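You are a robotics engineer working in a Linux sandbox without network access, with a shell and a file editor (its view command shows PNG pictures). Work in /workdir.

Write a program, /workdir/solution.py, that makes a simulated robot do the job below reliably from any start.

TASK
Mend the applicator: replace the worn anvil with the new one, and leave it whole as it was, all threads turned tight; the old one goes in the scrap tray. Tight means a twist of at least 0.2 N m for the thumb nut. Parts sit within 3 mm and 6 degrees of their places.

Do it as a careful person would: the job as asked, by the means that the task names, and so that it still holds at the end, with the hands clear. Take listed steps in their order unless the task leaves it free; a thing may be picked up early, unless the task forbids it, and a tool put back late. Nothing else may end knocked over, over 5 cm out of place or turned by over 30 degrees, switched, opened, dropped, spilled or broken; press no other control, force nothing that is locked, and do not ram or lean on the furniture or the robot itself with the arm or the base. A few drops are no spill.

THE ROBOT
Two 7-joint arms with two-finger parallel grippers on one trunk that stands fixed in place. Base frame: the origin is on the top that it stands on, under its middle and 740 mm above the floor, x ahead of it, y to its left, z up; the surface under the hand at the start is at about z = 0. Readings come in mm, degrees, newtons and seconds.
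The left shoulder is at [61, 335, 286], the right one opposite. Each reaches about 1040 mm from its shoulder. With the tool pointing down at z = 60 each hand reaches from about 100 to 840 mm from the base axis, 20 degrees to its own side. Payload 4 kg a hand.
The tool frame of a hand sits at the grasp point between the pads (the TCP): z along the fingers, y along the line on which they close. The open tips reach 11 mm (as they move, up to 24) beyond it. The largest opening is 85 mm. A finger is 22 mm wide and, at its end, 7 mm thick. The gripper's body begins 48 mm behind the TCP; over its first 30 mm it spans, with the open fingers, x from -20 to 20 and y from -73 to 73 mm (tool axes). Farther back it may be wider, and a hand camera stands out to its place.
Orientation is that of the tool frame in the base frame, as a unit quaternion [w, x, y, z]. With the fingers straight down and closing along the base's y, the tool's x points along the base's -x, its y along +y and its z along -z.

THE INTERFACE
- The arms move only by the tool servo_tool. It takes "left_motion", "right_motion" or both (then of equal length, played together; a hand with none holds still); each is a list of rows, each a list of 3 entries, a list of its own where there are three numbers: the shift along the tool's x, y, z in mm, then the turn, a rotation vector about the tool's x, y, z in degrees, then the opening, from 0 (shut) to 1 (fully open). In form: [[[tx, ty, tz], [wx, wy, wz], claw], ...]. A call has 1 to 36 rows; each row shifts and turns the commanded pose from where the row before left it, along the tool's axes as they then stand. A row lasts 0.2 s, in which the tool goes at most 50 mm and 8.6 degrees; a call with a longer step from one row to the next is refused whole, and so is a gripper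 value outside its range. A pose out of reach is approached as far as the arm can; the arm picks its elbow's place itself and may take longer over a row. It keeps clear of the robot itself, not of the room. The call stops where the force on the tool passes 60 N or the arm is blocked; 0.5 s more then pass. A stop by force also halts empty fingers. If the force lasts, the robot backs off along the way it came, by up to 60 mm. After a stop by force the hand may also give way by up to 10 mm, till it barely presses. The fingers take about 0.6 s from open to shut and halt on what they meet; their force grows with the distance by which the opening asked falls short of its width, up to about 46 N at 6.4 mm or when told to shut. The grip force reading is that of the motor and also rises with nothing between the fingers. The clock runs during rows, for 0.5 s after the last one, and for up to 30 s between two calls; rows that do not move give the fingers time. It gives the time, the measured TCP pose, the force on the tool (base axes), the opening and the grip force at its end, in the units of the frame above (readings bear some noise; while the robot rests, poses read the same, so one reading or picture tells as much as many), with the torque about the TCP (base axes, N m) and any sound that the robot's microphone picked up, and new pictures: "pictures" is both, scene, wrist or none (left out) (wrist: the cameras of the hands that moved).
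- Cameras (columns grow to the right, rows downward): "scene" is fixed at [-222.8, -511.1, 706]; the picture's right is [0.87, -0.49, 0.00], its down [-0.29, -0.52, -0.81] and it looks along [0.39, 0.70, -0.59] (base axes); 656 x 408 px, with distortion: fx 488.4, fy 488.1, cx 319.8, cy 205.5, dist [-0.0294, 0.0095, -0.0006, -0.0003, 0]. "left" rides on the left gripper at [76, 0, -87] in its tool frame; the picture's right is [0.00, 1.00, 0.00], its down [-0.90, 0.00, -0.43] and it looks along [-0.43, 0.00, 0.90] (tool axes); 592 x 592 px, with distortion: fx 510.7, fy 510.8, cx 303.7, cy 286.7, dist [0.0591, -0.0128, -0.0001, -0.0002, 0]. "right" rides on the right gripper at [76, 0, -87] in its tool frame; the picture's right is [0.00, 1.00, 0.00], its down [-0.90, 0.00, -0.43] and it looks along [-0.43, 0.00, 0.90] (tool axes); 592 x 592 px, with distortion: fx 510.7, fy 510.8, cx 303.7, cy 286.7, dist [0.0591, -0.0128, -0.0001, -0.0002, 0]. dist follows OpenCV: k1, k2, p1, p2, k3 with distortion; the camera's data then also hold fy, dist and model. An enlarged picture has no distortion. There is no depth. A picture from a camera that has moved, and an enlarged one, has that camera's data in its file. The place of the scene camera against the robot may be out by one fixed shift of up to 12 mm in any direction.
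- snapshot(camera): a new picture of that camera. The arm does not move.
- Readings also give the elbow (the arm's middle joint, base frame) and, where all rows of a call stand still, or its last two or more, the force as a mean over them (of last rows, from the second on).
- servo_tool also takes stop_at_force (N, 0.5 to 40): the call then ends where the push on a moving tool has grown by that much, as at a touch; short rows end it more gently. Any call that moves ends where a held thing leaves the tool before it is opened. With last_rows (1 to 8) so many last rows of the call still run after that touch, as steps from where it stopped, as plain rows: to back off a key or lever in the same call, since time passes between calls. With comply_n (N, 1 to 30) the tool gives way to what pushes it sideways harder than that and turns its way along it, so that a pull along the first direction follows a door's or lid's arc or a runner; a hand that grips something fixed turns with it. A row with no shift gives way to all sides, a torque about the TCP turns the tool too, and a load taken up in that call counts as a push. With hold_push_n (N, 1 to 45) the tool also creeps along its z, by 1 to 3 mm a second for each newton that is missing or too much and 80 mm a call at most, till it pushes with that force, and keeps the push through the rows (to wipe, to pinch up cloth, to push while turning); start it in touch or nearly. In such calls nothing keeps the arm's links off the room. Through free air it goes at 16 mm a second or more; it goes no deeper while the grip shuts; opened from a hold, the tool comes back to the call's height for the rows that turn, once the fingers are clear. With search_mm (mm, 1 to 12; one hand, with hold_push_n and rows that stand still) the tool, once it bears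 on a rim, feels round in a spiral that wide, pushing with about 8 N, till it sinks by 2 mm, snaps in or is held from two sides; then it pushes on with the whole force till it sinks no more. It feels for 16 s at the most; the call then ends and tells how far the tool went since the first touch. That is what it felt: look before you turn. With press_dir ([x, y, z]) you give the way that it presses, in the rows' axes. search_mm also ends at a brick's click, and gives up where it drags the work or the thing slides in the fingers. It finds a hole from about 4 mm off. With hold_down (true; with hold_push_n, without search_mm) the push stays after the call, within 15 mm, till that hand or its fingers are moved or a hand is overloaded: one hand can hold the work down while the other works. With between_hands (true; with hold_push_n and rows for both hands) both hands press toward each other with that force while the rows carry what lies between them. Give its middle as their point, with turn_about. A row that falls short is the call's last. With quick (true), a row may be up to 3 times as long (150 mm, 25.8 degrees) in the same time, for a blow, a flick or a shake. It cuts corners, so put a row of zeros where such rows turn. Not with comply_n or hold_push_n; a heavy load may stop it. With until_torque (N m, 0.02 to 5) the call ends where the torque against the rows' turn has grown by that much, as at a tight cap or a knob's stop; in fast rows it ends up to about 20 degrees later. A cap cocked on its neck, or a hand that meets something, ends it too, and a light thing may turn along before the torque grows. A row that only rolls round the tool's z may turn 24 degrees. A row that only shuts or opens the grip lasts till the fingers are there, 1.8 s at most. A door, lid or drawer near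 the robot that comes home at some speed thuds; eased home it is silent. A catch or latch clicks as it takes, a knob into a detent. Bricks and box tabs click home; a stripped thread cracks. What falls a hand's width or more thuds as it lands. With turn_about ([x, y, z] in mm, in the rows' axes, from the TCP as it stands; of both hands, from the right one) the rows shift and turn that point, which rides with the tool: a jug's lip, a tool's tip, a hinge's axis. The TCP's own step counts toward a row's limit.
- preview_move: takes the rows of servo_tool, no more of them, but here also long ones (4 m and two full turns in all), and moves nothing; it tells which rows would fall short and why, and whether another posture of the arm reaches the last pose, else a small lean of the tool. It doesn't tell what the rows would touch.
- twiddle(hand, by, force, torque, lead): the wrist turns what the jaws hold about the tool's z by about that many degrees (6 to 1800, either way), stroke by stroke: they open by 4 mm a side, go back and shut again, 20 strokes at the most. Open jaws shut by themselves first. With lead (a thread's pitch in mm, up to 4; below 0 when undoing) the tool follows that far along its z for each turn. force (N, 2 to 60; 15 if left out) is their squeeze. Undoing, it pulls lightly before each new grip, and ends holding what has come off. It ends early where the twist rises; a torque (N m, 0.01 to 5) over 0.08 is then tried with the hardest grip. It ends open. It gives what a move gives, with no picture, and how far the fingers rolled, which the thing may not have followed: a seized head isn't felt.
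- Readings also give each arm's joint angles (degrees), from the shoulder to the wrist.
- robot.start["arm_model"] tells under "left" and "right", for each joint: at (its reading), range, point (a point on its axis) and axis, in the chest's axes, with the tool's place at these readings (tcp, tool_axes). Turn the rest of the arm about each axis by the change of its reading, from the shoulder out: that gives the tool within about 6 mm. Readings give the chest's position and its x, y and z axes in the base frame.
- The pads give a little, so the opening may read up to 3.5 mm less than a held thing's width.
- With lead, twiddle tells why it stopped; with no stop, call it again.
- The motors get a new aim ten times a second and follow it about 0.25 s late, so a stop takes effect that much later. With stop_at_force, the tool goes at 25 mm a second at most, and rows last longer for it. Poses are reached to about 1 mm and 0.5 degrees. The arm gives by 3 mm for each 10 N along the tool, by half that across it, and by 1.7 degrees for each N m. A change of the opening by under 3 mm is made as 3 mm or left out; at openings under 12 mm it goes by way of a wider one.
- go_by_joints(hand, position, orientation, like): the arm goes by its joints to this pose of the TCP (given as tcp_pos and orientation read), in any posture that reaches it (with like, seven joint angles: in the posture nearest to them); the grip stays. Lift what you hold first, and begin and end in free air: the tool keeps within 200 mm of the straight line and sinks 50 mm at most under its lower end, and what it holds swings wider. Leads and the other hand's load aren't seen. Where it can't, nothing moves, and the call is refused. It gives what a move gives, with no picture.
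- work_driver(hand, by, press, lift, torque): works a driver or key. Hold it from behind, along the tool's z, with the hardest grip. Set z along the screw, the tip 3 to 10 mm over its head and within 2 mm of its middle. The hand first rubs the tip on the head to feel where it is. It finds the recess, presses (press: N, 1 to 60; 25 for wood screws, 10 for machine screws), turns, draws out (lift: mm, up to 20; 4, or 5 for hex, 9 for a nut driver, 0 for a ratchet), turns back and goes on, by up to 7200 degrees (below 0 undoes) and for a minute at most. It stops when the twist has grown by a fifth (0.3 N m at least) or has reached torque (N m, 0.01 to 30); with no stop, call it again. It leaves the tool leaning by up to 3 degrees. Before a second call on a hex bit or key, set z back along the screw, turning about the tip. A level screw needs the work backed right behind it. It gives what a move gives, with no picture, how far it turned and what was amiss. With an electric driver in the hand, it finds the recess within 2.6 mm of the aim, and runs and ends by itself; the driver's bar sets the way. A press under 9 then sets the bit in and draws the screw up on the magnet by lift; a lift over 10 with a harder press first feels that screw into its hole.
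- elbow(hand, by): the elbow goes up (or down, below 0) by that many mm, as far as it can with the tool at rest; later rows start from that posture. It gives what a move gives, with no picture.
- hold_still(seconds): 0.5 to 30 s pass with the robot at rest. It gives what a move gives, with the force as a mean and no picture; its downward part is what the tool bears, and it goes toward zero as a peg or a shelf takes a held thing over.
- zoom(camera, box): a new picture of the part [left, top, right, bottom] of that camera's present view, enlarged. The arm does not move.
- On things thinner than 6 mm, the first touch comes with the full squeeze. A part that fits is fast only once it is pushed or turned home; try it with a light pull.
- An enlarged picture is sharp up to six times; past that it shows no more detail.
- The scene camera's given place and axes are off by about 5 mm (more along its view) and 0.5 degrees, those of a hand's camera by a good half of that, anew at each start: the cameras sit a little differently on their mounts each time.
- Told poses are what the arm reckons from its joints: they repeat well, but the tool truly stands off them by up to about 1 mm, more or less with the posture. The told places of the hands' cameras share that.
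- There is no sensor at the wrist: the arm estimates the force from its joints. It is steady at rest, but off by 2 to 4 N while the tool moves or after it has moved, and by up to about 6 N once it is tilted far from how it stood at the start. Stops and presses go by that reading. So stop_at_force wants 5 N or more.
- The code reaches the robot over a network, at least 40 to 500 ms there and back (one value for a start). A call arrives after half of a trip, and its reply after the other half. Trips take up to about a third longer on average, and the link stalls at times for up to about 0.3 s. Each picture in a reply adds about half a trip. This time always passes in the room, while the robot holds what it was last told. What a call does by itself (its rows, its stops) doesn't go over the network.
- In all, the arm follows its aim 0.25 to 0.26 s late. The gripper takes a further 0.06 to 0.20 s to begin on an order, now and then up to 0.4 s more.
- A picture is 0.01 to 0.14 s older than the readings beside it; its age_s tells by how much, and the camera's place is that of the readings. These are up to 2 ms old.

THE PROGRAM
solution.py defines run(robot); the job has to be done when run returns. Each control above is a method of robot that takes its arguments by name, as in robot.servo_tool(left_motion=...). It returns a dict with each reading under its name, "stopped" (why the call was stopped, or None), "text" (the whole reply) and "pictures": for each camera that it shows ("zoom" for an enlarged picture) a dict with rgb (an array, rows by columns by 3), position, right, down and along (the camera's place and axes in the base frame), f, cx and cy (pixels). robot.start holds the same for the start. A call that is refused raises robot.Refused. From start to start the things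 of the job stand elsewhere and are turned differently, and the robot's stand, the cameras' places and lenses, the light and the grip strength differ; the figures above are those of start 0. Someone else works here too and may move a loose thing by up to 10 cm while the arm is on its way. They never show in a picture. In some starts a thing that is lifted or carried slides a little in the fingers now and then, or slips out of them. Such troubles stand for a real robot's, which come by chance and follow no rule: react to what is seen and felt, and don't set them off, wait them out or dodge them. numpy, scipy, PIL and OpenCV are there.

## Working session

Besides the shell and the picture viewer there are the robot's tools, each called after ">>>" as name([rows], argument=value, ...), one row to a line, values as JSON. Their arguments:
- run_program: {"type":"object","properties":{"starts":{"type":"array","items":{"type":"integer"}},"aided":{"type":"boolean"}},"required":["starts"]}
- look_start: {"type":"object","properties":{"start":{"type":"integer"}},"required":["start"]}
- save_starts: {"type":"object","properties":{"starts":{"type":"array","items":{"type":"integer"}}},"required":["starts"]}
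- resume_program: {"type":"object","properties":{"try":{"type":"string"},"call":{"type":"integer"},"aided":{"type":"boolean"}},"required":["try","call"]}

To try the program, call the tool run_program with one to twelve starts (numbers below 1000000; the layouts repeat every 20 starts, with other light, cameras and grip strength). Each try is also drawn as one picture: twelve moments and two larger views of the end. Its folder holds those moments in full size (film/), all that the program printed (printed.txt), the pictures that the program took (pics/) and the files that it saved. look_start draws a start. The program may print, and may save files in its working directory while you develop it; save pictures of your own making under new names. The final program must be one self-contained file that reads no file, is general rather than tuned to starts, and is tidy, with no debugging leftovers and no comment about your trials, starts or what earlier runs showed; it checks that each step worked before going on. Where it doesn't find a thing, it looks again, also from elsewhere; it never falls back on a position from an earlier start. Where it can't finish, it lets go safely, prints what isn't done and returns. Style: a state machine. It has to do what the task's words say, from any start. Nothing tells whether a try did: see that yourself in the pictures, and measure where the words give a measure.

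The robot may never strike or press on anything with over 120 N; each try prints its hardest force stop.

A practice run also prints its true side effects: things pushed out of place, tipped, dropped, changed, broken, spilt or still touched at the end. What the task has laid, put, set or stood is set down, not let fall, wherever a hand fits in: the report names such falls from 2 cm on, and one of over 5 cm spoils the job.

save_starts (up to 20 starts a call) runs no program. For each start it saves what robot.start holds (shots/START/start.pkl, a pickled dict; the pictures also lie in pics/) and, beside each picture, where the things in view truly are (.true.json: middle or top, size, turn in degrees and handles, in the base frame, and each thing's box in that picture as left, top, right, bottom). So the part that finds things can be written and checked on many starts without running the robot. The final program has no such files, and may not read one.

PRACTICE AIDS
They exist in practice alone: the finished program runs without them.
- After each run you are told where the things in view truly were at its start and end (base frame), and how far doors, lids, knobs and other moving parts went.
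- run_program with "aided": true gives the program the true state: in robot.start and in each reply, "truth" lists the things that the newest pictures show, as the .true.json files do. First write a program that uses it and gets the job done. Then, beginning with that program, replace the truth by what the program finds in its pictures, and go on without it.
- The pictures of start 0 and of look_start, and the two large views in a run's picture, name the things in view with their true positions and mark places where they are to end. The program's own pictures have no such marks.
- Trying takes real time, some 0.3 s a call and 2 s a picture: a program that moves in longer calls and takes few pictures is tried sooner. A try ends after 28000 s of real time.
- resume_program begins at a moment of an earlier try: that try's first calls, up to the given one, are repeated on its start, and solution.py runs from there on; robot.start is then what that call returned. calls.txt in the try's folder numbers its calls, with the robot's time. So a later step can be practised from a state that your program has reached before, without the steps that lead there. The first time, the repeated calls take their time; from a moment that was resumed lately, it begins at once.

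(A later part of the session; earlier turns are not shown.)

```bash
cd /workdir; cat src/00_head.py src/10_geometry.py src/20_pictures.py src/30_shapes.py
```

```text
import dataclasses
import functools
import itertools

import cv2
import numpy as np
from scipy.spatial.transform import Rotation
# ---------------------------------------------------------------- geometry

UP = np.array([0.0, 0.0, 1.0])


def rotation(axis, degrees):
    axis = np.eye(3)["xyz".index(axis)] if isinstance(axis, str) else unit(axis)
    return Rotation.from_rotvec(np.radians(degrees) * axis).as_matrix()


def unit(v):
    v = np.asarray(v, float)
    return v / np.maximum(np.linalg.norm(v, axis=-1, keepdims=True), 1e-9)


def angle_between(a, b):
    return float(np.degrees(np.arccos(np.clip(unit(a) @ unit(b), -1, 1))))


def heading(v):
    return float(np.degrees(np.arctan2(v[1], v[0])))


def wrapped(degrees, period=360.0):
    return (degrees + period / 2) % period - period / 2


class Pose:
    """A place and an orientation; a @ b is the pose b, given in the frame a."""

    def __init__(self, p=(0, 0, 0), R=np.eye(3)):
        self.p, self.R = np.array(p, float), np.array(R, float)

    def __matmul__(self, other):
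        return Pose(self.p + self.R @ other.p, self.R @ other.R)

    def inverse(self):
        return Pose(-self.R.T @ self.p, self.R.T)

    def points(self, local):
        return np.asarray(local, float) @ self.R.T + self.p

    def shifted(self, by):
        return Pose(self.p + by, self.R)

    def raised(self, by):
        return self.shifted(by * UP)

    def spun(self, degrees):
        """Turned about the vertical through its own origin."""
        return Pose(self.p, rotation("z", degrees) @ self.R)

    def rolled(self, degrees):
        """Turned about its own z."""
        return Pose(self.p, self.R @ rotation("z", degrees))

    def turn_to(self, other):
        """The rotation vector, in degrees and own axes, that leads to the other orientation."""
        return Rotation.from_matrix(self.R.T @ other.R).as_rotvec(degrees=True)

    def gap_to(self, other):
        return np.linalg.norm(other.p - self.p), np.linalg.norm(self.turn_to(other))


class Solid:
    """A convex body between two anticlockwise outlines, less its holes.

    `top` is the colour of its level faces and `side` that of the others. The edges of a body
    that is not `exact` are not measured: it only hides things and takes up room.
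    """

    def __init__(self, low, high, top, side=None, holes=(), exact=True):
        self.low, self.high = np.array(low, float), np.array(high, float)
        self.top, self.side, self.holes, self.exact = top, side or top, holes, exact
        self.round = len(self.low) > 12
        sides = unit(np.cross(np.roll(self.low, -1, 0) - self.low, self.high - self.low))
        cap = unit(np.cross(self.high[1] - self.high[0], self.high[2] - self.high[1]))
        base = unit(np.cross(self.low[2] - self.low[1], self.low[1] - self.low[0]))
        self.normals = np.vstack([sides, cap, base])
        self.offsets = np.sum(self.normals * np.vstack([self.low, self.high[0], self.low[0]]), 1)
        self.corners = np.vstack([self.low, self.high])
        self.middle = self.corners.mean(0)
        self.radius = np.linalg.norm(self.corners - self.middle, axis=1).max()

    def moved(self, pose):
        return Solid(pose.points(self.low), pose.points(self.high), self.top, self.side,
                     [hole.moved(pose) for hole in self.holes], self.exact)

    def distance(self, points):
        """How far each point is outside, at the least. Holes count as open at the top."""
        outside = np.max(points @ self.normals.T - self.offsets, 1)
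        for hole in self.holes:
            walls = np.delete(points @ hole.normals.T - hole.offsets, -2, 1)
            outside = np.maximum(outside, -walls.max(1))
        return outside

    def span(self, origin, rays):
        """Where unit rays enter and leave the full body, and through which faces."""
        slope = rays @ self.normals.T
        slope[np.abs(slope) < 1e-9] = 1e-9
        reach = (self.offsets - self.normals @ origin) / slope
        enter, leave = np.where(slope < 0, reach, -np.inf), np.where(slope > 0, reach, np.inf)
        return enter.max(1), leave.min(1), enter.argmax(1), leave.argmin(1)

    def hit(self, origin, rays):
        """The distance along each ray to the surface (inf for a miss) and the normal there."""
        near, far, face, _ = self.span(origin, rays)
        normal = self.normals[face]
        for hole in self.holes:
            enter, leave, _, wall = hole.span(origin, rays)
            inside = (enter <= near + 1e-3) & (near < leave)
            near = np.where(inside, leave, near)
            normal[inside] = -hole.normals[wall[inside]]
        return np.where((near < far - 1e-3) & (near > 0), near, np.inf), normal

    def edges(self, spacing):
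        """Rows of point, tangent and the normals of the two faces, along every edge."""
        rows, count = [], len(self.low)
        for k in range(count):
            after = (k + 1) % count
            creases = [(self.low[k], self.low[after], 0), (self.high[k], self.high[after], 0),
                       (self.low[k], self.high[k], self.round)]
            for a, b, smooth in creases:
                n = max(1, round(np.linalg.norm(b - a) / spacing))
                points = a + np.outer((np.arange(n) + 0.5) / n, b - a)
                rest = np.r_[unit(b - a), smooth * self.normals[k - 1], smooth * self.normals[k]]
                rows.append(np.hstack([points, np.tile(rest, (n, 1))]))
        return np.vstack(rows + [hole.edges(spacing) for hole in self.holes])

    def outline(self, spacing):
        """Points along the outer edges, corners included."""
        step = 2 if self.round else 1
        bare = Solid(self.low[::step], self.high[::step], self.top)
        return np.vstack([bare.corners, bare.edges(spacing)[:, :3]])


def rectangle(x, y, z):
    return [(x[0], y[0], z), (x[1], y[0], z), (x[1], y[1], z), (x[0], y[1], z)]


def about(half, middle=0.0):
    return middle - half, middle + half


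def box(x, y, z, top="any", **more):
    return Solid(rectangle(x, y, z[0]), rectangle(x, y, z[1]), top, **more)


def disc(radius, z, top="any", at=(0, 0), taper=0.0, **more):
    angles = np.linspace(0, 2 * np.pi, 28, endpoint=False)
    ring = np.c_[np.cos(angles), np.sin(angles)] * 1.003
    return Solid(*(np.c_[ring * r + at, np.full(len(ring), level)]
                   for r, level in zip((radius, radius - taper), z)), top, **more)


class Shape:
    """The solids of one rigid thing, in its own frame; the hand keeps `berth` mm from it."""

    def __init__(self, *solids, spacing=1.5, berth=6):
        self.solids, self.berth = solids, berth
        self.outline = np.vstack([s.outline(10) for s in solids])
        self.colours = {COLOUR[name] for s in solids for name in (s.top, s.side)}
        self.edges = np.vstack([s.edges(spacing) for s in solids if s.exact] + [np.zeros((0, 12))])
        self.corners = np.vstack([s.corners for s in solids])
        self.middle = (self.corners.min(0) + self.corners.max(0)) / 2
        self.radius = np.linalg.norm(self.corners - self.middle, axis=1).max()


class Body:
    """A shape at a pose in the base frame."""

    def __init__(self, shape, pose):
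        self.shape, self.pose = shape, pose

    @property
    def middle(self):
        return self.pose.points(self.shape.middle)


def trace(bodies, origin, rays):
    """For unit rays from one point: the distance, body, colour and normal of what each meets."""
    distance, which = np.full(len(rays), np.inf), np.full(len(rays), -1)
    colour, normal = np.full(len(rays), -1), np.zeros((len(rays), 3))
    for index, body in enumerate(bodies):
        start, local = body.pose.inverse().points(origin), rays @ body.pose.R
        for solid in body.shape.solids:
            toward = solid.middle - start
            near = np.flatnonzero(toward @ toward - (local @ toward) ** 2 < solid.radius ** 2)
            reach, facing = solid.hit(start, local[near])
            closer = reach < distance[near]
            near, facing = near[closer], facing[closer] @ body.pose.R.T
            distance[near], which[near], normal[near] = reach[closer], index, facing
            colour[near] = np.where(facing[:, 2] > 0.75, COLOUR[solid.top], COLOUR[solid.side])
    return distance, which, colour, normal
# ---------------------------------------------------------------- pictures

# Ranges of log(red / green), log(blue / green) and log brightness against the bench top.
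TINTS = {
    "any": [(-9, 9), (-9, 9), (-9, 9)],
    "bench": [(-0.27, -0.15), (0.12, 0.27), (-0.9, 0.6)],
    "steel": [(-0.03, 0.14), (-0.17, 0.03), (-0.7, 0.8)],
    "green": [(-1.3, -0.5), (-0.8, -0.22), (-1.6, 0.1)],
    "brass": [(0.15, 0.36), (-1.2, -0.62), (-1.3, 0.5)],
    "dark": [(-0.2, 0.18), (-0.2, 0.17), (-3, -0.75)],
    "red": [(0.9, 2.5), (-0.35, 0.3), (-2, 0.2)],
    "crate": [(0.9, 2.5), (-0.03, 0.3), (-2, 0.2)],
    "brown": [(0.25, 1.5), (-0.6, -0.22), (-2.2, -0.2)],
    "white": [(0.0, 0.1), (-0.11, 0.02), (0.35, 2)],
}
COLOUR = {name: index for index, name in enumerate(TINTS)}
TINT_RANGES = np.array(list(TINTS.values()), np.float32)
TINT_SLACK = np.array([0.05, 0.06, 0.15], np.float32)
BENCH_RGB = np.array([0.81, 1.01, 1.23], np.float32)


def tint_of(rgb):
    level = np.log(rgb + 0.06)
    return np.stack([level[..., 0] - level[..., 1], level[..., 2] - level[..., 1],
                     level.mean(-1)], -1)


def likeness(tint, colour):
    """From 0 to 1: how well the tints suit a colour, or each its own colour."""
    ranges = TINT_RANGES[colour]
    outside = np.maximum(0, np.maximum(ranges[..., 0] - tint, tint - ranges[..., 1]))
    return np.exp(-0.5 * np.sum((outside / TINT_SLACK) ** 2, -1))


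class Camera:
    """What is learnt of the hand camera: its error of place and the gain of its colours."""

    def __init__(self):
        self.error, self.gain = Pose(), np.full(3, 1 / 90, np.float32)

    def balance(self, views):
        """Sets the gain so that the blue bench top has its known colour."""
        rgb = np.vstack([view.raw[::4, ::4].reshape(-1, 3) for view in views])
        blue = (rgb[:, 2] > 1.2 * rgb[:, 0]) & (rgb[:, 2] > 1.05 * rgb[:, 1]) & (rgb[:, 1] > 40)
        if blue.mean() > 0.02:
            self.gain = BENCH_RGB / np.median(rgb[blue], 0)


class View:
    """One picture, free of distortion, with the bodies that were in the hand at the time."""

    def __init__(self, picture, camera, near_bodies=()):
        self.camera, self.near_bodies = camera, list(near_bodies)
        self.f, self.centre = picture["f"], np.array([picture["cx"], picture["cy"]])
        self.told = Pose(picture["position"], Rotation.from_matrix(
            np.c_[picture["right"], picture["down"], picture["along"]]).as_matrix())
        self.raw = cv2.GaussianBlur(picture["rgb"].astype(np.float32), (0, 0), 0.8)
        self.size = np.array(self.raw.shape[1::-1])

    @property
    def pose(self):
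        return self.told @ self.camera.error

    def project(self, points):
        local = self.pose.inverse().points(points)
        depth = np.maximum(local[..., 2:], 1.0)
        return self.f * local[..., :2] / depth + self.centre, depth[..., 0]

    def rays(self, pixels):
        flat = (np.asarray(pixels, float) - self.centre) / self.f
        return unit(np.concatenate([flat, np.ones_like(flat[..., :1])], -1)) @ self.pose.R.T

    def on_level(self, pixels, height):
        rays, eye = self.rays(pixels), self.pose.p
        return eye + rays * (height - eye[2]) / np.minimum(rays[..., 2:], -0.05)

    def shows(self, pixels, border=4):
        return np.all((pixels > border) & (pixels < self.size - 1 - border), -1)

    def colours(self, pixels):
        """The balanced colours at a two-dimensional array of pixels."""
        return cv2.remap(self.raw, pixels.astype(np.float32), None, cv2.INTER_LINEAR,
                         borderMode=cv2.BORDER_REPLICATE) * self.camera.gain


class Edges:
    """The visible edge points of a body in one view, and the picture's edges near each."""

    CANDIDATES = 4

    def __init__(self, view, body, others, reach_mm):
        self.view = view
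        rows, eye = body.shape.edges, view.pose.p
        points = body.pose.points(rows[:, :3])
        along, before, after = (rows[:, k:k + 3] @ body.pose.R.T for k in (3, 6, 9))
        pixels, depth = view.project(points)
        outline = np.sum(before * (points - eye), 1) * np.sum(after * (points - eye), 1) <= 0
        along = view.project(points + along)[0] - pixels
        keep = outline & view.shows(pixels) & (np.linalg.norm(along, axis=1) > 0.25 * view.f / depth)
        points, pixels, depth, along = points[keep], pixels[keep], depth[keep], unit(along[keep])
        across = along[:, ::-1] * [1, -1]
        scene = [body] + [b for b in [*others, *view.near_bodies] if b is not body]
        keep, sides = self._visible(scene, points, pixels, across)
        self.points, self.pixels, self.across = points[keep], pixels[keep], across[keep]
        self.count, self.scale = len(self.points), view.f / depth[keep]
        moved = view.project(self.points[:, None] + 0.1 * np.eye(3))[0] - self.pixels[:, None]
        self.gradient = np.sum(moved * self.across[:, None], 2) / 0.1
        self.offsets = self.strengths = np.zeros((0, self.CANDIDATES))
        if self.count:
            reach = int(np.clip(reach_mm * np.median(self.scale), 4, 70))
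            self._measure(along[keep], sides[:, keep], reach)

    def _visible(self, scene, points, pixels, across):
        """Which points part two unlike surfaces in plain sight, and the colours of those."""
        view, eye = self.view, self.view.pose.p
        rays = view.rays(np.vstack([pixels - 2 * across, pixels + 2 * across]))
        distance, which, colour, normal = (a.reshape(2, len(points), *a.shape[1:])
                                           for a in trace(scene, eye, rays))
        behind = np.minimum(distance, 1e4) - np.linalg.norm(points - eye, axis=1)
        slack = 1 + 6 * np.linalg.norm(points - eye, axis=1) / view.f
        own = (which == 0) & (np.abs(behind) < slack)
        unlike = ((colour[0] != colour[1]) | (np.sum(normal[0] * normal[1], 1) < 0.85)
                  | (behind.max(0) > 2 * slack))
        return own.any(0) & (behind.min(0) > -slack) & unlike, np.maximum(colour, 0)

    def _measure(self, along, sides, reach):
        """Finds the strongest steps of the right colours across each point."""
        steps = np.arange(-reach - 3, reach + 4)
        line = self.pixels[:, None] + steps[:, None] * self.across[:, None]
        spread = 0.4 * self.scale[:, None] * along
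        profile = np.mean([self.view.colours(line + k * spread[:, None]) for k in (-1, 0, 1)], 0)
        slope = np.linalg.norm(profile[:, 2:] - profile[:, :-2], axis=2)
        lower, middle, upper = slope[:, 1:-3], slope[:, 2:-2], slope[:, 3:-1]
        contrast = middle / (profile[:, 3:-3].mean(2) + 0.3)
        tint = tint_of(profile)
        suits = ((0.1 + 0.9 * likeness(tint[:, :-6], sides[0][:, None]))
                 * (0.1 + 0.9 * likeness(tint[:, 6:], sides[1][:, None])))
        peak = (middle >= lower) & (middle > upper) & self.view.shows(line[:, 3:-3])
        strength = peak * suits * contrast ** 2 / (contrast ** 2 + 0.09 ** 2)
        offset = steps[3:-3] + 0.5 * (upper - lower) / np.maximum(2 * middle - lower - upper, 1e-6)
        best = np.argsort(-strength, 1)[:, :self.CANDIDATES]
        self.strengths = np.take_along_axis(strength, best, 1)
        self.offsets = np.where(self.strengths > 0, np.take_along_axis(offset, best, 1), 0)

    def by_motion(self, frame):
        """Pixels of shift for each mm along, and each degree about, the axes of a frame."""
        turn = np.radians(np.cross(self.points - frame.p, self.gradient))
        return np.hstack([self.gradient @ frame.R, turn @ frame.R])


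def motion(values):
    return Pose(values[:3], Rotation.from_rotvec(values[3:], degrees=True).as_matrix())


def align(edges, slopes, so_far, search):
    """The change of parameters that lays the edges on the pictures', and the share that then fit.

    Parameters count in units of their expected spread; `so_far` is how far they have gone.
    """
    offsets, strengths = (np.vstack([getattr(e, name) for e in edges])
                          for name in ("offsets", "strengths"))
    grain = np.maximum(0.9, 0.22 * np.concatenate([e.scale for e in edges]))[:, None]

    def merit(guesses, blur, every=1):
        miss = (offsets[::every] - (guesses @ slopes[::every].T)[..., None]) / (blur * grain[::every])
        match = np.max(strengths[::every] * np.exp(-0.5 * miss ** 2), -1)
        return every * np.log(match + 0.1).sum(-1) - 4 * np.sum((guesses + so_far) ** 2, -1)

    def descend(guess, blurs):
        for blur in blurs:
            miss = (offsets - (slopes @ guess)[:, None]) / (blur * grain)
            match = strengths * np.exp(-0.5 * miss ** 2)
            mass = match.sum(1) + 1e-9
            weighted = slopes.T * mass / (mass + 0.1) / (2 * blur * grain[:, 0]) ** 2
            guess = np.linalg.solve(weighted @ slopes + np.eye(len(guess)),
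                                    weighted @ (np.sum(match * offsets, 1) / mass) - so_far)
        return guess

    fine = [2, 2, 1.5, 1.5, 1, 1, 1, 1]
    found = [descend(0 * so_far, fine)]
    if search:
        guesses = np.random.default_rng(0).normal(size=(1200, len(so_far))) - so_far
        ranks = np.argsort(-merit(guesses, 5, 1 + len(slopes) // 300))
        found += [descend(guess, [6, 5, 4, 4, 3, 3] + fine) for guess in guesses[ranks[:8]]]
    best = found[np.argmax(merit(np.array(found), 1))]
    miss = (offsets - (slopes @ best)[:, None]) / (1.5 * grain)
    return best, float(np.mean(np.max(strengths * np.exp(-0.5 * miss ** 2), 1)))


def fit(views, body, others, spread, axes=Pose()):
    """Moves the body till its edges suit the views; gives the share of them that do, 0 to 1.

    `spread` is how far it may be off, in mm along and degrees about the given axes.
    """
    spread, so_far, support = np.array(spread, float), np.zeros(6), 0.0
    widest = 1 + 2.5 * spread[:3].max() + 1.5 * np.radians(spread[3:].max()) * body.shape.radius
    for reach in (widest, min(widest, 3), 1.5):
        frame = Pose(body.middle, axes.R)
        edges = [Edges(view, body, others, reach) for view in views]
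        if sum(e.count for e in edges) < 20:
            return 0.0
        slopes = np.vstack([e.by_motion(frame) for e in edges]) * spread
        found, support = align(edges, slopes, so_far, search=reach == widest)
        body.pose = frame @ motion(found * spread) @ frame.inverse() @ body.pose
        so_far += found
    return support


def agreement(views, body, others):
    """From 0 to 1: how well the worst suited of the body's colours shows where it should."""
    scores, area = {}, 0
    for view in views:
        corners = view.project(body.pose.points(body.shape.corners))[0].clip(0, view.size - 1)
        grid = np.stack(np.meshgrid(*np.linspace(corners.min(0), corners.max(0), 70).T), -1)
        scene = [body] + [b for b in [*others, *view.near_bodies] if b is not body]
        _, which, colour, _ = trace(scene, view.pose.p, view.rays(grid.reshape(-1, 2)))
        tint = tint_of(view.colours(grid)).reshape(-1, 3)
        area += np.sum(which == 0)
        for c in body.shape.colours - {COLOUR["any"]}:
            scores.setdefault(c, []).extend(likeness(tint[(which == 0) & (colour == c)], c))
    return min((np.mean(values) for values in scores.values() if len(values) > 40 + 0.05 * area), default=0.0)


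def calibrate(views, body, finger_views):
    """Finds the camera's error of place, from the fingers and from a body on the bench that is
    seen from several sides. Gives the share of edges that then fit."""
    camera, seen = views[0].camera, [Body(body.shape, body.pose) for _ in views]
    camera.error = Pose()
    for view, trial in zip(views, seen):
        fit([view], trial, [], (4, 4, 4, 0.2, 0.2, 2))
    # From each side, the body seems to stand off its true place by the camera's error.
    slopes = np.vstack([np.c_[np.eye(3, 2), -view.told.R] for view in views])
    x, y, *shift = np.linalg.lstsq(slopes, np.concatenate([b.pose.p for b in seen]), rcond=None)[0]
    camera.error = Pose(shift)
    body.pose = Pose((x, y, 0), rotation("z", heading(sum(b.pose.R[:, 0] for b in seen))))
    spread, so_far = np.array([2, 2, 2, 0.4, 0.4, 0.4, 3, 3, 1, 0.02, 0.02, 1]), np.zeros(12)
    for reach in (4, 2.5, 1.5):
        frame = Pose(body.middle)
        edges = [Edges(view, body, [], reach) for view in views]
        slopes = [np.hstack([-e.by_motion(e.view.pose), e.by_motion(frame)]) for e in edges]
        for view in finger_views:
            edges.append(Edges(view, view.near_bodies[0], [], reach))
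            slopes.append(np.pad(-edges[-1].by_motion(view.pose), ((0, 0), (0, 6))))
        found, support = align(edges, np.vstack(slopes) * spread, so_far, search=reach > 3)
        camera.error = camera.error @ motion((found * spread)[:6])
        body.pose = frame @ motion((found * spread)[6:]) @ frame.inverse() @ body.pose
        so_far += found
    return support
# ---------------------------------------------------------------- shapes, in mm

def plate_shape(thickness, window, top, side):
    z = (0, thickness)
    eyes = [disc(13.1, z, top, (0, y), side=side, holes=[disc(4.5, z, at=(0, y))]) for y in (-54, 54)]
    return Shape(box(about(16), about(47.1), z, top, side=side, holes=[box(*map(about, window), z)]), *eyes)


def anvil_shape(top, side, band):
    post = about(6.75)
    roof = Solid(rectangle(post, post, 35.6), rectangle(about(5.85), about(2), 43), top, side)
    return Shape(box(about(8), about(12), (0, 11.3), side),
                 box(post, post, (11.3, 31.3), side),
                 box(about(6.95), about(6.95), (31.3, 35.6), band), roof, spacing=1)


def tip_reach(opening):
    """How far the finger tips stand beyond the tool's origin."""
    return 24.3 - 13.3 * (max(opening - 10, 0) / 75) ** 2.3


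@functools.cache
def fingers_shape(opening):
    """The fingers as the hand camera sees them."""
    tip, solids = tip_reach(opening) - 4.45, []
    for side in (-1, 1):
        def out(inner, outer):
            return sorted((side * (opening / 2 + inner), side * (opening / 2 + outer)))
        pad = (tip - 33.7, tip)
        solids += [box(about(11), out(0, 1.5), pad, "dark"), box(about(11), out(1.5, 6.5), pad),
                   box(about(8), out(6.5, 16), (tip - 38, tip - 1), "dark", exact=False),
                   Solid(rectangle(about(18), out(-4, 55), tip - 80),
                         rectangle(about(13), out(3, 23), tip - 35), "dark", exact=False)]
    return Shape(*solids, spacing=1)


@functools.cache
def hand_points(opening):
    """Points all over the fingers, gripper, camera and wrist, for finding room."""
    tip, half = tip_reach(opening), opening / 2
    solids = [Solid(rectangle(about(13), about(max(66, half + 31)), -68),
                    rectangle(about(13), about(half + 32), tip - 49), "any"),
              box(about(20), about(half + 22), (-80, tip - 42)), disc(38, (-135, -76)),
              box((40, 100), about(48), (-120, -72)), disc(48, (-340, -135))]
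    for side in (-1, 1):
        solids += [box(about(11), sorted((side * half, side * (half + 7))), (tip - 38, tip)),
                   box(about(9), sorted((side * half, side * (half + 16))), (tip - 38, tip - 6))]
    return np.vstack([solid.outline(10 if solid.radius < 60 else 25) for solid in solids])


FRAME = Shape(
    box(about(54.7), about(79.6), (8, 24.1), "green"),
    box((-38.1, -5.9), about(70.1), (24.1, 40), "steel", side="any",
        holes=[box(about(9.4, -22), about(13.4), (28, 40))]),
    box((6.6, 49.2), about(24.3), (24.1, 98.2), "green", holes=[box(about(12.7, 27.9), about(15.7), (40, 98.2))]),
    *(disc(3.8, (40, 71.2), "steel", (-22, y), side="any") for y in (-54, 54)),
    *(disc(3.85, (24.1, 24.8), "steel", (x, y), side="any") for x in (-46.1, 46.1) for y in (-70.2, 70.2)),
    box((15, 40.3), (-48.6, -24.3), (48, 72.5), "dark", exact=False),
    box(about(8, 28), (-68, -48.6), (52, 68), exact=False))
NEST = Shape(
    box(about(82), about(114), (0, 8), "steel", side="any", exact=False),
    *(box(sorted((i * a, i * 64)), sorted((j * b, j * 89)), (8, 20), exact=False)
      for i in (-1, 1) for j in (-1, 1) for a, b in ((56, 48), (24, 81))))
KEEPER = plate_shape(10, (8, 8.5), "dark", "dark")
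GUIDE = plate_shape(8, (9.75, 11.5), "brass", "any")
NEW_ANVIL = anvil_shape("steel", "any", "green")
WORN_ANVIL = anvil_shape("brown", "brown", "red")
BORE = [disc(4.3, (0, 21.4))]
NUT = Shape(disc(7.4, (0, 9.7), "brass", holes=BORE), disc(12.8, (9.7, 20.55), "dark", holes=BORE),
            disc(12.8, (20.55, 21.4), "dark", taper=0.5, holes=BORE), spacing=1)
RAM = Shape(
    box(about(10), about(13), (3.5, 54), "steel", side="any"),
    Solid(rectangle(about(8), about(11), 0), rectangle(about(10), about(13), 3.5), "any", exact=False),
    box((-58, 16), about(15), (54, 63), "steel", side="any"),
    box((-54, -46), about(8.4), (29.6, 54), "dark", exact=False),
    disc(18, (64.4, 72.8), "brass", (-12, 0)),
    disc(8.9, (72.8, 92), "steel", (-12, 0), side="any"))
WELL = [box(about(47), about(62), (6, 40))]
TRAY = Shape(box(about(50), about(65), (0, 40), "crate", holes=WELL),
             box(about(61), about(76), (34, 35.5), "crate", holes=WELL), spacing=3)
LEAFLET = Shape(Solid(rectangle((0, 193), about(210), 0), rectangle((140, 150), about(210), 265),
                      "any", exact=False), berth=15)
TRUNK = Body(Shape(
    disc(47, (0, 70), exact=False), box((-100, 71), about(27.5), (86, 105), exact=False),
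    Solid(rectangle(about(22), about(22), 115), rectangle(about(22, -200), about(22), 700), "any", exact=False),
    *(disc(50, (0, 400), at=(60, y), exact=False) for y in (-330, 330)), berth=3), Pose())

# Where each part sits in the frame, whose x runs from the anvil to the tower.
SEATS = {"anvil": Pose((-22, 0, 28)), "keeper": Pose((-22, 0, 40)), "guide": Pose((-22, 0, 50)),
         "far nut": Pose((-22, 54, 58)), "near nut": Pose((-22, -54, 58)), "ram": Pose((28, 0, 46))}
APPLICATOR = Shape(*FRAME.solids, *(
    solid.moved(SEATS[seat]) for seat, shape in
    (("keeper", KEEPER), ("guide", GUIDE), ("far nut", NUT), ("near nut", NUT), ("ram", RAM))
    for solid in shape.solids), spacing=2)
```

```bash
cd /workdir; cat src/40_search.py src/50_arm.py
```

```text
# ---------------------------------------------------------------- searching the bench

CELL = 3.0
GRID_CORNER, GRID_SIZE = np.array([-240.0, -540.0]), np.array([310, 390])


def cells_of(points):
    """The row and column of the map of the bench under each point."""
    index = np.clip(np.round((points[..., :2] - GRID_CORNER) / CELL), 0, GRID_SIZE - 1).astype(int)
    return index[..., 0], index[..., 1]


class Ground:
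    """Where the bench top has been seen bare, and its outline."""

    def __init__(self, views):
        rows, columns = np.indices(GRID_SIZE)
        points = np.stack([rows * CELL + GRID_CORNER[0], columns * CELL + GRID_CORNER[1], 0 * rows], -1)
        bare = np.zeros(GRID_SIZE, np.uint8)
        for view in views:
            pixels = view.project(points)[0]
            bare |= view.shows(pixels) & (likeness(tint_of(view.colours(pixels)), COLOUR["bench"]) > 0.3)
        bare = cv2.morphologyEx(bare, cv2.MORPH_OPEN, np.ones((5, 5)))
        self.bare = cv2.morphologyEx(bare, cv2.MORPH_CLOSE, np.ones((5, 5))) > 0
        self.bench = np.zeros(GRID_SIZE, np.uint8)
        if bare.any():
            cv2.fillConvexPoly(self.bench, cv2.convexHull(cv2.findNonZero(bare)), 1)
        self.bench = cv2.erode(self.bench, np.ones((7, 7)))


class Evidence:
    """A coarse copy of a view: how far each cell speaks for a colour and against what is known."""

    def __init__(self, view, shape, known, ground):
        self.view, self.shape = view, shape
        depth = view.project(view.on_level(view.size / 2, shape.middle[2]))[1]
        self.step = max(1.5, shape.radius / 20 * view.f / depth)
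        count = (view.size / self.step).astype(int)
        grid = np.stack(np.meshgrid(*map(np.arange, count)), -1) * self.step
        tint, rays = tint_of(view.colours(grid)), view.rays(grid)
        distance, which, colour = (a.reshape(count[::-1]) for a in
                                   trace([*known, *view.near_bodies], view.pose.p, rays.reshape(-1, 3))[:3])
        self.height = np.where(which < 0, 0, view.pose.p[2] + np.minimum(distance, 1e4) * rays[..., 2])
        counts = np.where(which < 0, ground.bench[cells_of(view.on_level(grid, 0))] > 0, self.height < 105)
        expected = likeness(tint, np.where(which < 0, COLOUR["bench"], colour))
        expected = cv2.dilate(expected * (which >= 0), np.ones((3, 3))).clip(expected)
        self.odds = {}
        for c in shape.colours:
            suits = 0.7 if c == COLOUR["any"] else likeness(tint, c)
            self.odds[c] = (counts * np.log((suits + 0.1) / (expected + 0.1))).astype(np.float32)

    def blobs(self, count=4):
        """The cells round which most of the shape's colours lie unexplained."""
        mass = np.max([odds for c, odds in self.odds.items() if c != COLOUR["any"]], 0).clip(0)
        mass = cv2.GaussianBlur(mass, (0, 0), 7)
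        peaks = np.argwhere((mass >= cv2.dilate(mass, np.ones((15, 15)))) & (mass > 0.08))
        return sorted(peaks[:, ::-1], key=lambda cell: -mass[cell[1], cell[0]])[:count]

    def scores(self, pose, reach):
        """The odds for the shape at this pose, summed, for each shift of its image by up to so
        many cells; and the number of cells that it covers."""
        view, half = self.view, 24
        centre = view.project(pose.points(self.shape.middle))[0] / self.step
        window = np.stack(np.meshgrid(*[np.arange(-half, half + 1)] * 2), -1)
        rays = view.rays((centre + window.reshape(-1, 2)) * self.step)
        colour = trace([Body(self.shape, pose)], view.pose.p, rays)[2].reshape(window.shape[:2])
        shift, size = np.c_[np.eye(2), half + reach - centre], (2 * (half + reach) + 1,) * 2
        return sum(cv2.matchTemplate(cv2.warpAffine(odds, shift, size), np.float32(colour == c), cv2.TM_CCORR)
                   for c, odds in self.odds.items()), max(1, np.sum(colour >= 0))

    def match(self, cell, turns, reach=16):
        """The mean odds and the pose of the best way to lay the shape near a cell."""
        found = []
        for turn in turns:
            level = self.height[cell[1], cell[0]] - np.min((self.shape.corners - self.shape.middle) @ turn[2])
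            place = self.view.on_level(cell * self.step, level)
            pose = Pose(place - turn @ self.shape.middle, turn)
            scores, area = self.scores(pose, reach)
            _, top, _, shift = cv2.minMaxLoc(scores)
            moved = self.view.on_level((cell + shift - reach) * self.step, level) - place
            found.append((top, top / area, pose.shifted(moved)))
        return max(found, key=lambda entry: entry[0])[1:]


def spins_of(tilts, period):
    """These orientations, turned all round the vertical, of a shape with such a period."""
    return [rotation("z", spin) @ tilt for tilt in tilts
            for spin in range(0, period if tilt[2, 2] ** 2 > 0.99 else 360, 12)]


def candidates(views, shape, rests, period, known, ground):
    """Likely poses of a shape that rests on something level, as (odds, pose, view), the best first."""
    found = []
    for view in views:
        evidence = Evidence(view, shape, known, ground)
        for cell, rest in itertools.product(evidence.blobs(), rests):
            found.append((*evidence.match(cell, spins_of([rest.R], period)), view))
    return sorted(found, key=lambda entry: -entry[0])


class Lattice:
    """Places round a point where the middle of a shape may be, judged by several views at once."""

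    REACH = 45

    def __init__(self, views, shape, near, known, ground):
        self.shape, self.near, self.step = shape, near, shape.radius / 10
        across = np.arange(-self.REACH, self.REACH + 1, 2) * self.step / 2
        grid = np.meshgrid(near[0] + across, near[1] + across, np.arange(2, 125, self.step))
        self.places = np.stack(grid, -1).reshape(-1, 3)
        sky = near * [1, 1, 0] + 1e5 * UP
        self.floor = np.maximum(0, 1e5 - trace([b for b in known if b is not TRUNK], sky,
                                               unit(self.places * [1, 1, 0] - sky))[0])
        self.evidence, self.shifts = [Evidence(view, shape, known, ground) for view in views], []
        for e in self.evidence:
            shift = np.round((e.view.project(self.places)[0] - e.view.project(near)[0]) / e.step)
            self.shifts.append(np.clip(shift + self.REACH, 0, 2 * self.REACH).astype(int))

    def likely_poses(self, turns, count, resting):
        """The best few unlike poses with these orientations; if `resting`, on what is under them."""
        found, best = [], []
        for turn in turns:
            pose = Pose(self.near - turn @ self.shape.middle, turn)
            total = sum(e.scores(pose, self.REACH)[0][shift[:, 1], shift[:, 0]]
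                        for e, shift in zip(self.evidence, self.shifts))
            bottom = np.min((self.shape.corners - self.shape.middle) @ turn[2])
            gap = resting * (self.places[:, 2] + bottom - self.floor)
            k = np.argmax(np.where(np.abs(gap) < 0.6 * self.step, total, -np.inf))
            found.append((total[k], pose.shifted(self.places[k] - self.near).raised(-gap[k])))
        for _, pose in sorted(found, key=lambda entry: -entry[0]):
            if len(best) < count and all(pose.gap_to(other)[1] > 25 for other in best):
                best.append(pose)
        return best


def find_leaflet(views):
    """The leaning leaflet, from the white margin of its board against the bench; or None."""
    across, up = np.linspace(-200, 200, 21), np.linspace(0.04, 0.8, 12)
    slope = np.array([140, 0, 265])
    sides = [[slope * t + (0, side * y, 0) for t in up for side in (-1, 1)] for y in (205, 222)]
    inside = np.vstack([[slope * 0.02 + (0, y, 0) for y in across], sides[0]])
    outside = np.vstack([[(-10, y, 0) for y in across], sides[1]])
    points, sign = np.vstack([inside, outside]), np.repeat([1, -1], [len(inside), len(outside)])
    maps = []
    for view in views:
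        grid = np.stack(np.meshgrid(*(np.arange(0, n, 2) for n in view.size)), -1)
        tint = tint_of(view.colours(grid))
        hidden = trace([TRUNK, *view.near_bodies], view.pose.p, view.rays(grid.reshape(-1, 2)))[1] >= 0
        white = likeness(tint, COLOUR["white"]) - likeness(tint, COLOUR["bench"])
        maps.append(np.where(hidden.reshape(white.shape), 0, white).astype(np.float32))

    def merit(guesses, blur):
        turned = Rotation.from_euler("z", guesses[:, 2:], degrees=True).as_matrix()
        placed = points @ turned.transpose(0, 2, 1) + (guesses * [1, 1, 0])[:, None]
        total = np.zeros(len(guesses))
        for view, white in zip(views, maps):
            pixels = view.project(placed)[0]
            value = cv2.remap(cv2.GaussianBlur(white, (0, 0), blur), np.float32(pixels / 2), None,
                              cv2.INTER_LINEAR)
            total += np.sum(value * sign * view.shows(pixels), 1)
        return total

    random = np.random.default_rng(0)
    guesses = random.uniform([150, -300, -60], [620, 600, 60], (30000, 3))
    for blur in (5, 3, 2, 1.5, 1):
        best = guesses[np.argsort(-merit(guesses, blur))[:150]]
        guesses = np.repeat(best, 30, 0) + random.normal(size=(4500, 3)) * [2, 6, 0.8] * blur
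    if merit(best[:1], 1)[0] < 15:
        return None
    return Body(LEAFLET, Pose(best[0] * [1, 1, 0], rotation("z", best[0, 2])))
# ---------------------------------------------------------------- the arm

SHOULDER = np.array([60.0, -330.0, 286.0])
DOWN = np.diag([-1.0, 1.0, -1.0])
WIDEST = 85.0


class Setback(Exception):
    """A step did not work out; the message says what was seen or felt."""


def downward(place, yaw):
    """The tool pointing down; at yaw 0 its camera is on the -x side."""
    return Pose(place, rotation("z", yaw) @ DOWN)


def wrist_of(pose):
    """The wrist's place, seen from the shoulder."""
    return pose.points([0, 0, -310]) - SHOULDER


def lean_of(pose):
    return angle_between(-UP, pose.R[:, 2])


def relaxed_yaw(pose):
    """The yaw at which the wrist is not wound either way."""
    return heading(wrist_of(pose)) - 180


def coordinates(pose):
    """Place, tilt and yaw of the tool, the yaw counted the way that the wrist can wind."""
    tilt = unit(np.cross(-UP, pose.R[:, 2])) * lean_of(pose)
    level = Rotation.from_rotvec(-tilt, degrees=True).as_matrix() @ pose.R @ DOWN
    relaxed = relaxed_yaw(pose)
    return np.r_[pose.p, tilt[:2], relaxed + wrapped(heading(level[:, 0]) - relaxed)]


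def glide(poses, step=45.0, turn=8.0):
    """Poses at even steps from the first of these through all the others."""
    steps = [poses[0]]
    for a, b in itertools.pairwise(map(coordinates, poses)):
        distance, tilt, yaw = map(np.linalg.norm, np.split(b - a, [3, 5]))
        count = 1 + int(max(distance / step, (tilt + yaw) / turn))
        for c in np.linspace(a, b, count + 1)[1:]:
            steps.append(motion([*c[:5], 0]) @ downward((0, 0, 0), c[5]))
    return steps


def rows_through(poses, opening):
    return [[a.inverse().points(b.p).tolist(), a.turn_to(b).tolist(), opening / WIDEST]
            for a, b in itertools.pairwise(poses)]


def pose_in(reading, hand="right"):
    w, x, y, z = reading[hand + "_orientation"]
    return Pose(reading[hand + "_tcp_pos"], Rotation.from_quat([x, y, z, w]).as_matrix())


class Arm:
    """The right arm with its gripper and camera. `aim` is the pose that it was last sent to."""

    def __init__(self, robot):
        self.robot, self.reading = robot, robot.start
        self.aim, self.opening = pose_in(robot.start), WIDEST
        self.camera, self.lens = Camera(), robot.start["pictures"]["right"]
        self.mounts = [self.aim.inverse() @ View(self.lens, self.camera).told]

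    @property
    def mount(self):
        turns = Rotation.from_matrix([m.R for m in self.mounts])
        return Pose(np.mean([m.p for m in self.mounts], 0), turns.mean().as_matrix())

    @property
    def width(self):
        return self.reading["right_gripper_width"]

    def reaches(self, poses):
        """Whether the arm can go through these poses from where it stands."""
        rows = rows_through(glide([self.aim, *poses], 400, 45), self.opening)
        try:
            return "every row is in reach" in self.robot.preview_move(right_motion=rows)["text"]
        except self.robot.Refused:
            return False

    def send(self, rows, **stops):
        """Plays rows; gives the reason if they were stopped."""
        for first in range(0, len(rows), 36):
            self.reading = self.robot.servo_tool(right_motion=rows[first:first + 36], **stops)
            if self.reading["stopped"]:
                self.aim = pose_in(self.reading)
                return self.reading["stopped"]
            for shift, turn, _ in rows[first:first + 36]:
                self.aim = self.aim @ motion(np.r_[shift, turn])
        distance, angle = self.aim.gap_to(pose_in(self.reading))
        if distance > 6 or angle > 4:
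            self.aim = pose_in(self.reading)
            return f"the tool fell short by {distance:.0f} mm and {angle:.0f} degrees"
        return None

    def move(self, *poses, step=45.0):
        """Goes through the poses, in what should be free air."""
        stopped = self.send(rows_through(glide([self.aim, *poses, poses[-1]], step), self.opening))
        if stopped:
            raise Setback(stopped)

    def sweep(self, poses):
        """Goes a long way. If the tool leans it goes in short legs, for the elbow then drifts."""
        steps = glide([self.aim, *poses])
        leg = 6 if np.ptp([coordinates(step)[3:5] for step in steps], 0).max() > 35 else 35
        for first in range(1, len(steps), leg):
            self.move(*steps[first:first + leg])
            self.lift_elbow()

    def feel(self, pose, force, slack=2.0):
        """Goes slowly toward the pose till it bears on something; gives the mm that are left.

        The force reading may stop it in free air, so a stop counts only within `slack` of the
        pose, or where a second try gets no farther.
        """
        left = np.linalg.norm(pose.p - self.aim.p)
        for _ in range(6):
            stopped = self.send(rows_through(glide([self.aim, pose], 5), self.opening), stop_at_force=force)
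            if stopped and "force" not in stopped and "fell short" not in stopped:
                raise Setback(stopped)
            before, left = left, np.linalg.norm(pose.p - pose_in(self.reading).p)
            if left < slack or left > before - 0.7:
                break
        return left

    def wind(self, pose, opening):
        """Sets the jaws, then rolls the upright tool to the pose, which is near its axis.
        Gives the degrees that it turned."""
        self.opening, before = opening, coordinates(self.aim)[5]
        turn = float(coordinates(pose)[5] - before)
        count = int(abs(turn) / 13) + 1
        rows = rows_through([self.aim, self.aim, pose.rolled(turn)], opening)
        stopped = self.send(rows + [[[0, 0, 0], [0, 0, -turn / count], opening / WIDEST]] * count)
        if stopped and "left the tool" not in stopped:
            raise Setback(stopped)
        return abs(coordinates(self.aim)[5] - before)

    def twists_along(self, turn, count=8):
        """Rolls in small steps; gives the torque about the vertical, read at rest after each."""
        twists = []
        for _ in range(count):
            self.move(self.aim.spun(turn / count))
            twists.append(self.reading["right_wrist_torque"][2])
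        return twists

    def lift_elbow(self):
        """Brings the elbow back up if it has drifted to the side, where it might meet the room."""
        across = unit(np.cross(UP, wrist_of(self.aim)))
        if not -70 < (self.reading["right_elbow"] - SHOULDER) @ across < 110:
            self.reading = self.robot.elbow(hand="right", by=300)

    def grip(self, opening):
        self.opening = opening
        self.send(rows_through([self.aim, self.aim], opening))

    def let_go(self):
        """Opens the jaws a little if they are squeezing something."""
        if self.width > self.opening + 1.5:
            self.grip(min(WIDEST, self.width + 8))

    def look(self, point=None, half=None):
        """A picture of all that the camera sees, or of so many mm round a point."""
        size = self.lens["rgb"].shape[0] - 1
        middle, reach = np.full(2, size / 2), size / 2
        if point is not None:
            local = (self.aim @ self.mount @ self.camera.error).inverse().points(point)
            reach = np.clip(self.lens["f"] * half / local[2], size / 11, reach)
            middle = self.lens["f"] * local[:2] / local[2] + (self.lens["cx"], self.lens["cy"])
        middle = np.clip(middle, reach, size - reach)
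        part = [int(v) for v in (*(middle - reach), *(middle + reach))]
        view = View(self.robot.zoom(camera="right", box=part)["pictures"]["zoom"], self.camera)
        self.mounts.append(pose_in(self.reading).inverse() @ view.told)
        self.aim = view.told @ self.mount.inverse()
        view.near_bodies = [Body(fingers_shape(round(self.width)), self.aim)]
        return view

    def look_at_fingers(self):
        self.grip(26)
        view = self.look(self.aim.p, 33)
        self.grip(WIDEST)
        return view

    def stow_other_arm(self):
        """Swings the left arm out to its own side, clear of the work."""
        start = pose_in(self.robot.start, "left")
        rise = rows_through(glide([start, start.raised(120)]), WIDEST)
        stopped = self.robot.servo_tool(left_motion=rise)["stopped"]
        x, y, z, w = Rotation.from_matrix(downward((0, 0, 0), 30).R).as_quat().tolist()
        stopped = stopped or self.robot.go_by_joints(
            hand="left", position=[60, 850, 395], orientation=[w, x, y, z],
            like=[-90, 30, 0, 50, 0, 100, -120])["stopped"]
        if stopped:
            raise Setback(f"the left arm did not get out of the way: {stopped}")
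```

```bash
cd /workdir; cat src/60_planning.py
```

```text
# ---------------------------------------------------------------- parts, grasps and room

PITCH = 1.25
THREAD = 7.9  # how far a nut rises before it comes off
STEEPEST = 62  # the most that the tool may lean
HOVER = Pose((0, 0, -45))
SIDEWAYS = rotation("y", 90)
YARD = np.array([370.0, -170.0, 0.0])  # where the arm has most room to put things down


class Grasp(Pose):
    """A pose of the tool in a part's frame, with the part's width between the pads and the
    opening of the jaws on their way in."""

    def __init__(self, pose, width, opening):
        super().__init__(pose.p, pose.R)
        self.width, self.opening = width, opening


@dataclasses.dataclass
class Kind:
    """How one sort of part is handled."""

    shape: Shape
    period: int  # degrees after which it looks the same
    mouth: float  # height in the frame at which it comes free of its seat
    rests: list  # how it can be put down: first as it is parked, last the farthest from that
    grasps: list  # those that have room at its seat
    pinches: list  # those for picking it up wherever it has fallen

    def tilts(self):
        """Orientations all round, apart from the spin, in which it may lean on something."""
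        tilts = [rest.R for rest in self.rests]
        for pitch in np.arange(20, 180, 23):
            count = int(np.ceil(self.period / 25 * np.sin(np.radians(pitch))))
            tilts += [rotation("y", pitch) @ rotation("z", self.period * k / count) for k in range(count)]
        return tilts

    def onward_grasps(self, rest):
        """The grasps that take it on from a rest: to its seat, or to a rest nearer the parked one."""
        def lean(grasp, *rests):
            return max(lean_of(r @ grasp) if (r @ grasp).points(hand_points(grasp.opening))[:, 2].min() > 0
                       else np.inf for r in rests)

        if rest is self.rests[0]:
            return self.grasps[:2]
        leans = [min(lean(grasp, rest, better) for better in self.rests[:self.rests.index(rest)])
                 for grasp in self.pinches]
        return [grasp for grasp, lean in zip(self.pinches, leans) if lean < min(STEEPEST, min(leans) + 6)]


def rests_of(shape, *tilts):
    turns = [rotation(axis, degrees) for axis, degrees in tilts]
    return [Pose(-np.min(shape.corners @ turn[2]) * UP, turn) for turn in turns]


def grasps_at(jaws, points, distances, yaws, leans=(0,), top=np.eye(3)):
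    """Grasps that aim at a point of the part, with the tool's origin some distance short of it."""
    return [Grasp(Pose(point, top @ rotation("z", yaw) @ rotation("y", lean)) @ downward(distance * UP, 0), *jaws)
            for distance, point, yaw, lean in itertools.product(distances, points, yaws, leans)]


def anvil_kind(shape):
    jaws = 13.8, 30
    return Kind(
        shape, 180, 40, rests_of(shape, ("y", 0), ("y", 92.5), ("x", 101.5)),
        [grasp for lean in (0, 15, 22, 30) for yaw, sign in ((0, -1), (180, 1))
         for grasp in grasps_at(jaws, [(0, 0, 29)], [16], [yaw], [sign * lean])],
        grasps_at((13, 24), [(0, 0, 26)], (18, 22, 26), (0, 90), range(-150, 151, 15))
        + grasps_at((13, 24), [(0, 0, 35)], [20], (0, 90), range(-135, 136, 15))
        + grasps_at((24, 32), [(0, 0, 2)], [20], [0], range(-135, 136, 15))
        + grasps_at((16, 24), [(0, 0, 2)], [20], [90], range(-135, 136, 15))
        + grasps_at((43, 51), [(0, 0, 21.5)], [19], [90], range(-180, 180, 15), top=SIDEWAYS))


def plate_kind(shape):
    """A plate that stands on its edge is taken by its faces, and put down so that it tips flat."""
    thickness, leans = shape.corners[:, 2].max(), range(-30, 31, 15)
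    return Kind(
        shape, 180, 71.2, rests_of(shape, ("y", 0), ("y", -55)),
        grasps_at((32, 39), [(0, -41, 4)], [21.7], [-90]),
        grasps_at((32, 39), [(0, y, 4) for y in (0, -20, 20, -41, 41)], (21.7, 25), [-90], leans)
        + grasps_at((26, 33), [(0, y, 4) for y in (-60, 60)], (21.7, 25), [-90], leans)
        + grasps_at((thickness, 20), [(0, y, thickness / 2) for y in (0, -30, 30, -55, 55)], (24, 30),
                    (-90, 90), leans, top=SIDEWAYS))


NUT_WIDTH, NUT_OPENING = NUT_JAWS = 25.6, 33
NUT_KIND = Kind(
    NUT, 15, 71.2, rests_of(NUT, ("y", 0), ("y", 90), ("y", 180)),
    grasps_at(NUT_JAWS, [(0, 0, 15)], [18], (-150, -180, -120, -210)),
    grasps_at(NUT_JAWS, [(0, 0, 15)], (18, 21), (0, 180), range(-180, 180, 15))
    + grasps_at(NUT_JAWS, [(0, 0, 8.5)], [19], (0, 180), (-150, -135, 135, 150))
    + grasps_at((21.4, 29), [(0, 0, 10.7)], [18], (-90, 90), range(-30, 31, 15), top=rotation("y", -90)))
# The ram is too heavy to be turned over by its shank: for that it is taken by flat faces.
RAM_KIND = Kind(
    RAM, 360, 98.2, rests_of(RAM, ("y", -31), ("x", 85), ("x", -85), ("y", 84)),
    grasps_at((17.8, 38), [(-12, 0, 85)], [13], (-90, -270)),
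    grasps_at((17.8, 38), [(-12, 0, 85)], [19], range(0, 360, 15), (-15, 0, 15))
    + grasps_at((20, 34), [(0, 0, 36)], [17], (-90, 90), [-120, -105, -90, 90, 105, 120])
    + grasps_at((74, 85), [(-21, 0, 58.5)], [8], (-90, 90), range(-90, 91, 9))
    + grasps_at((30, 42), [(-38, 0, 58.5)], [17], [0], (-27, -55, -84))
    + grasps_at((30, 42), [(-38, 0, 58.5)], [17], [180], (27, 55, 84)))
KINDS = {"worn anvil": anvil_kind(WORN_ANVIL), "new anvil": anvil_kind(NEW_ANVIL),
         "keeper": plate_kind(KEEPER), "guide": plate_kind(GUIDE),
         "far nut": NUT_KIND, "near nut": NUT_KIND, "ram": RAM_KIND}


class Part(Body):
    """A part of the applicator. `where` is "seat", "bench", "hand" or "tray"; a part on its seat
    is `home` once it is known to be fully down, and tight if it is a nut."""

    def __init__(self, name, pose, where):
        self.name, self.kind, self.where, self.home = name, KINDS[name], where, where == "seat"
        self.seat, self.grasp = SEATS["anvil" if "anvil" in name else name], None
        self.failed_grasps = []
        super().__init__(self.kind.shape, pose)

    def alike(self, pose):
        """The poses that look the same as this one."""
        return [pose.rolled(turn) for turn in range(0, 360, self.kind.period)]

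    def stands(self):
        """Whether it rests on the bench as a parked part does."""
        rest = self.kind.rests[0]
        return angle_between(self.pose.R[2], rest.R[2]) < 5 and abs(self.pose.p[2] - rest.p[2]) < 3


def winding_of(tool):
    return abs(coordinates(tool)[5] - relaxed_yaw(tool))


def in_easy_reach(tool, winding=158, spare=0.0, shifts=0.0):
    """Whether the arm is not folded, stretched or swung out, nor its wrist bent or wound too far,
    with the tool at this pose or at each of some shifts from it."""
    x, y, z = (wrist_of(tool) + shifts).T
    out, bearing = np.hypot(x, y), np.degrees(np.arctan2(y, x))
    return ((out > 268 + 2 * spare) & (np.hypot(out, z) < min(715 - 8 * spare, 725))
            & (bearing > 2 * max(spare, 0) - 4) & (bearing < 120) & (lean_of(tool) < STEEPEST)
            & (np.abs(wrapped(coordinates(tool)[5] - bearing + 180)) < winding))


def way_in(tool):
    """Poses by which the hand comes down to this one, the last part along its fingers."""
    path = [tool @ Pose(HOVER.p * share) for share in (0, 0.33, 0.67, 1)]
    return path + [path[-1].raised(rise) for rise in (25, 50)]


class Room:
    """The free space among some bodies, above the bench."""

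    def __init__(self, bodies):
        self.solids = [solid.moved(body.pose) for body in bodies for solid in body.shape.solids]
        self.berths = np.array([body.shape.berth for body in bodies for _ in body.shape.solids])
        self.limits = np.inf
        self.bounds = np.array([(s.corners.min(0), s.corners.max(0)) for s in self.solids])

    def allow(self, points):
        """Makes do with less distance from whatever is already that near to these points."""
        self.limits = np.array([solid.distance(points).min() - 1 for solid in self.solids])

    def clears(self, poses, points, spare=0.0):
        """Whether points that ride with the tool keep their distance at each of its poses."""
        berths = np.minimum(np.maximum(self.berths + spare, 1), self.limits)
        for pose in poses:
            placed = pose.points(points)
            gaps = np.maximum(self.bounds[:, 0] - placed.max(0), placed.min(0) - self.bounds[:, 1])
            if placed[:, 2].min() < 0 or any(self.solids[k].distance(placed).min() < berths[k]
                                             for k in np.flatnonzero(gaps.max(1) < berths)):
                return False
        return True

    def admits(self, tool, opening, spare=0.0, winding=158):
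        """Whether the open hand can get to this pose."""
        return in_easy_reach(tool, winding, spare) and self.clears(way_in(tool), hand_points(opening), spare)

    def footprints(self):
        """The cells of the map that have something on them or over them."""
        taken = np.zeros(GRID_SIZE, np.uint8)
        for solid in self.solids:
            cv2.fillConvexPoly(taken, cv2.convexHull(np.int32(cells_of(solid.corners)[::-1]).T.copy()), 1)
        return taken > 0


def parking_places(part, rest, free, shunned, reachable):
    """Poses on the free cells of the map, the best first: near the yard, with room round them,
    and apart from the shunned bodies, to which the hand has yet to go."""
    slack = cv2.distanceTransform(np.uint8(free), cv2.DIST_L2, 5) * CELL
    grid = np.pad(np.argwhere(slack[::5, ::5] > 15) * 5 * CELL + GRID_CORNER, ((0, 0), (0, 1)))
    places = []
    for yaw in range(-180, 180, 15):
        turned = Pose(R=rotation("z", yaw)) @ rest
        turned = turned.shifted(-turned.points(part.shape.middle) * [1, 1, 0])
        spots, outline = grid[reachable(turned, grid)], turned.points(part.shape.outline)
        points = spots[:, None, :2] + outline[::3, :2]
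        room = slack[cells_of(points)].min(1)
        cost = np.linalg.norm(spots - YARD, axis=1) + 0.4 * abs(yaw) + 8 * np.maximum(0, 35 - room)
        for body in shunned:
            gap = np.linalg.norm(points - body.middle[:2], axis=2).min(1) - body.shape.radius
            cost += 10 * np.maximum(0, 20 + outline[:, 2].max() / 2 - gap)
        places += [(cost[k], turned, spots[k]) for k in np.flatnonzero(room >= 10)]
    return (turned.shifted(spot) for _, turned, spot in sorted(places, key=lambda place: place[0]))


def tray_places(tray):
    """Poses of an anvil on the tray's floor, those nearest to its middle first."""
    spots = sorted(itertools.product((0, -10, 10, -20, 20), (0, -12, 12, -24, 24, -35, 35)),
                   key=np.linalg.norm)
    return [tray.pose @ Pose((*spot, 6), rotation("z", yaw)) for spot in spots for yaw in range(0, 360, 15)]
```

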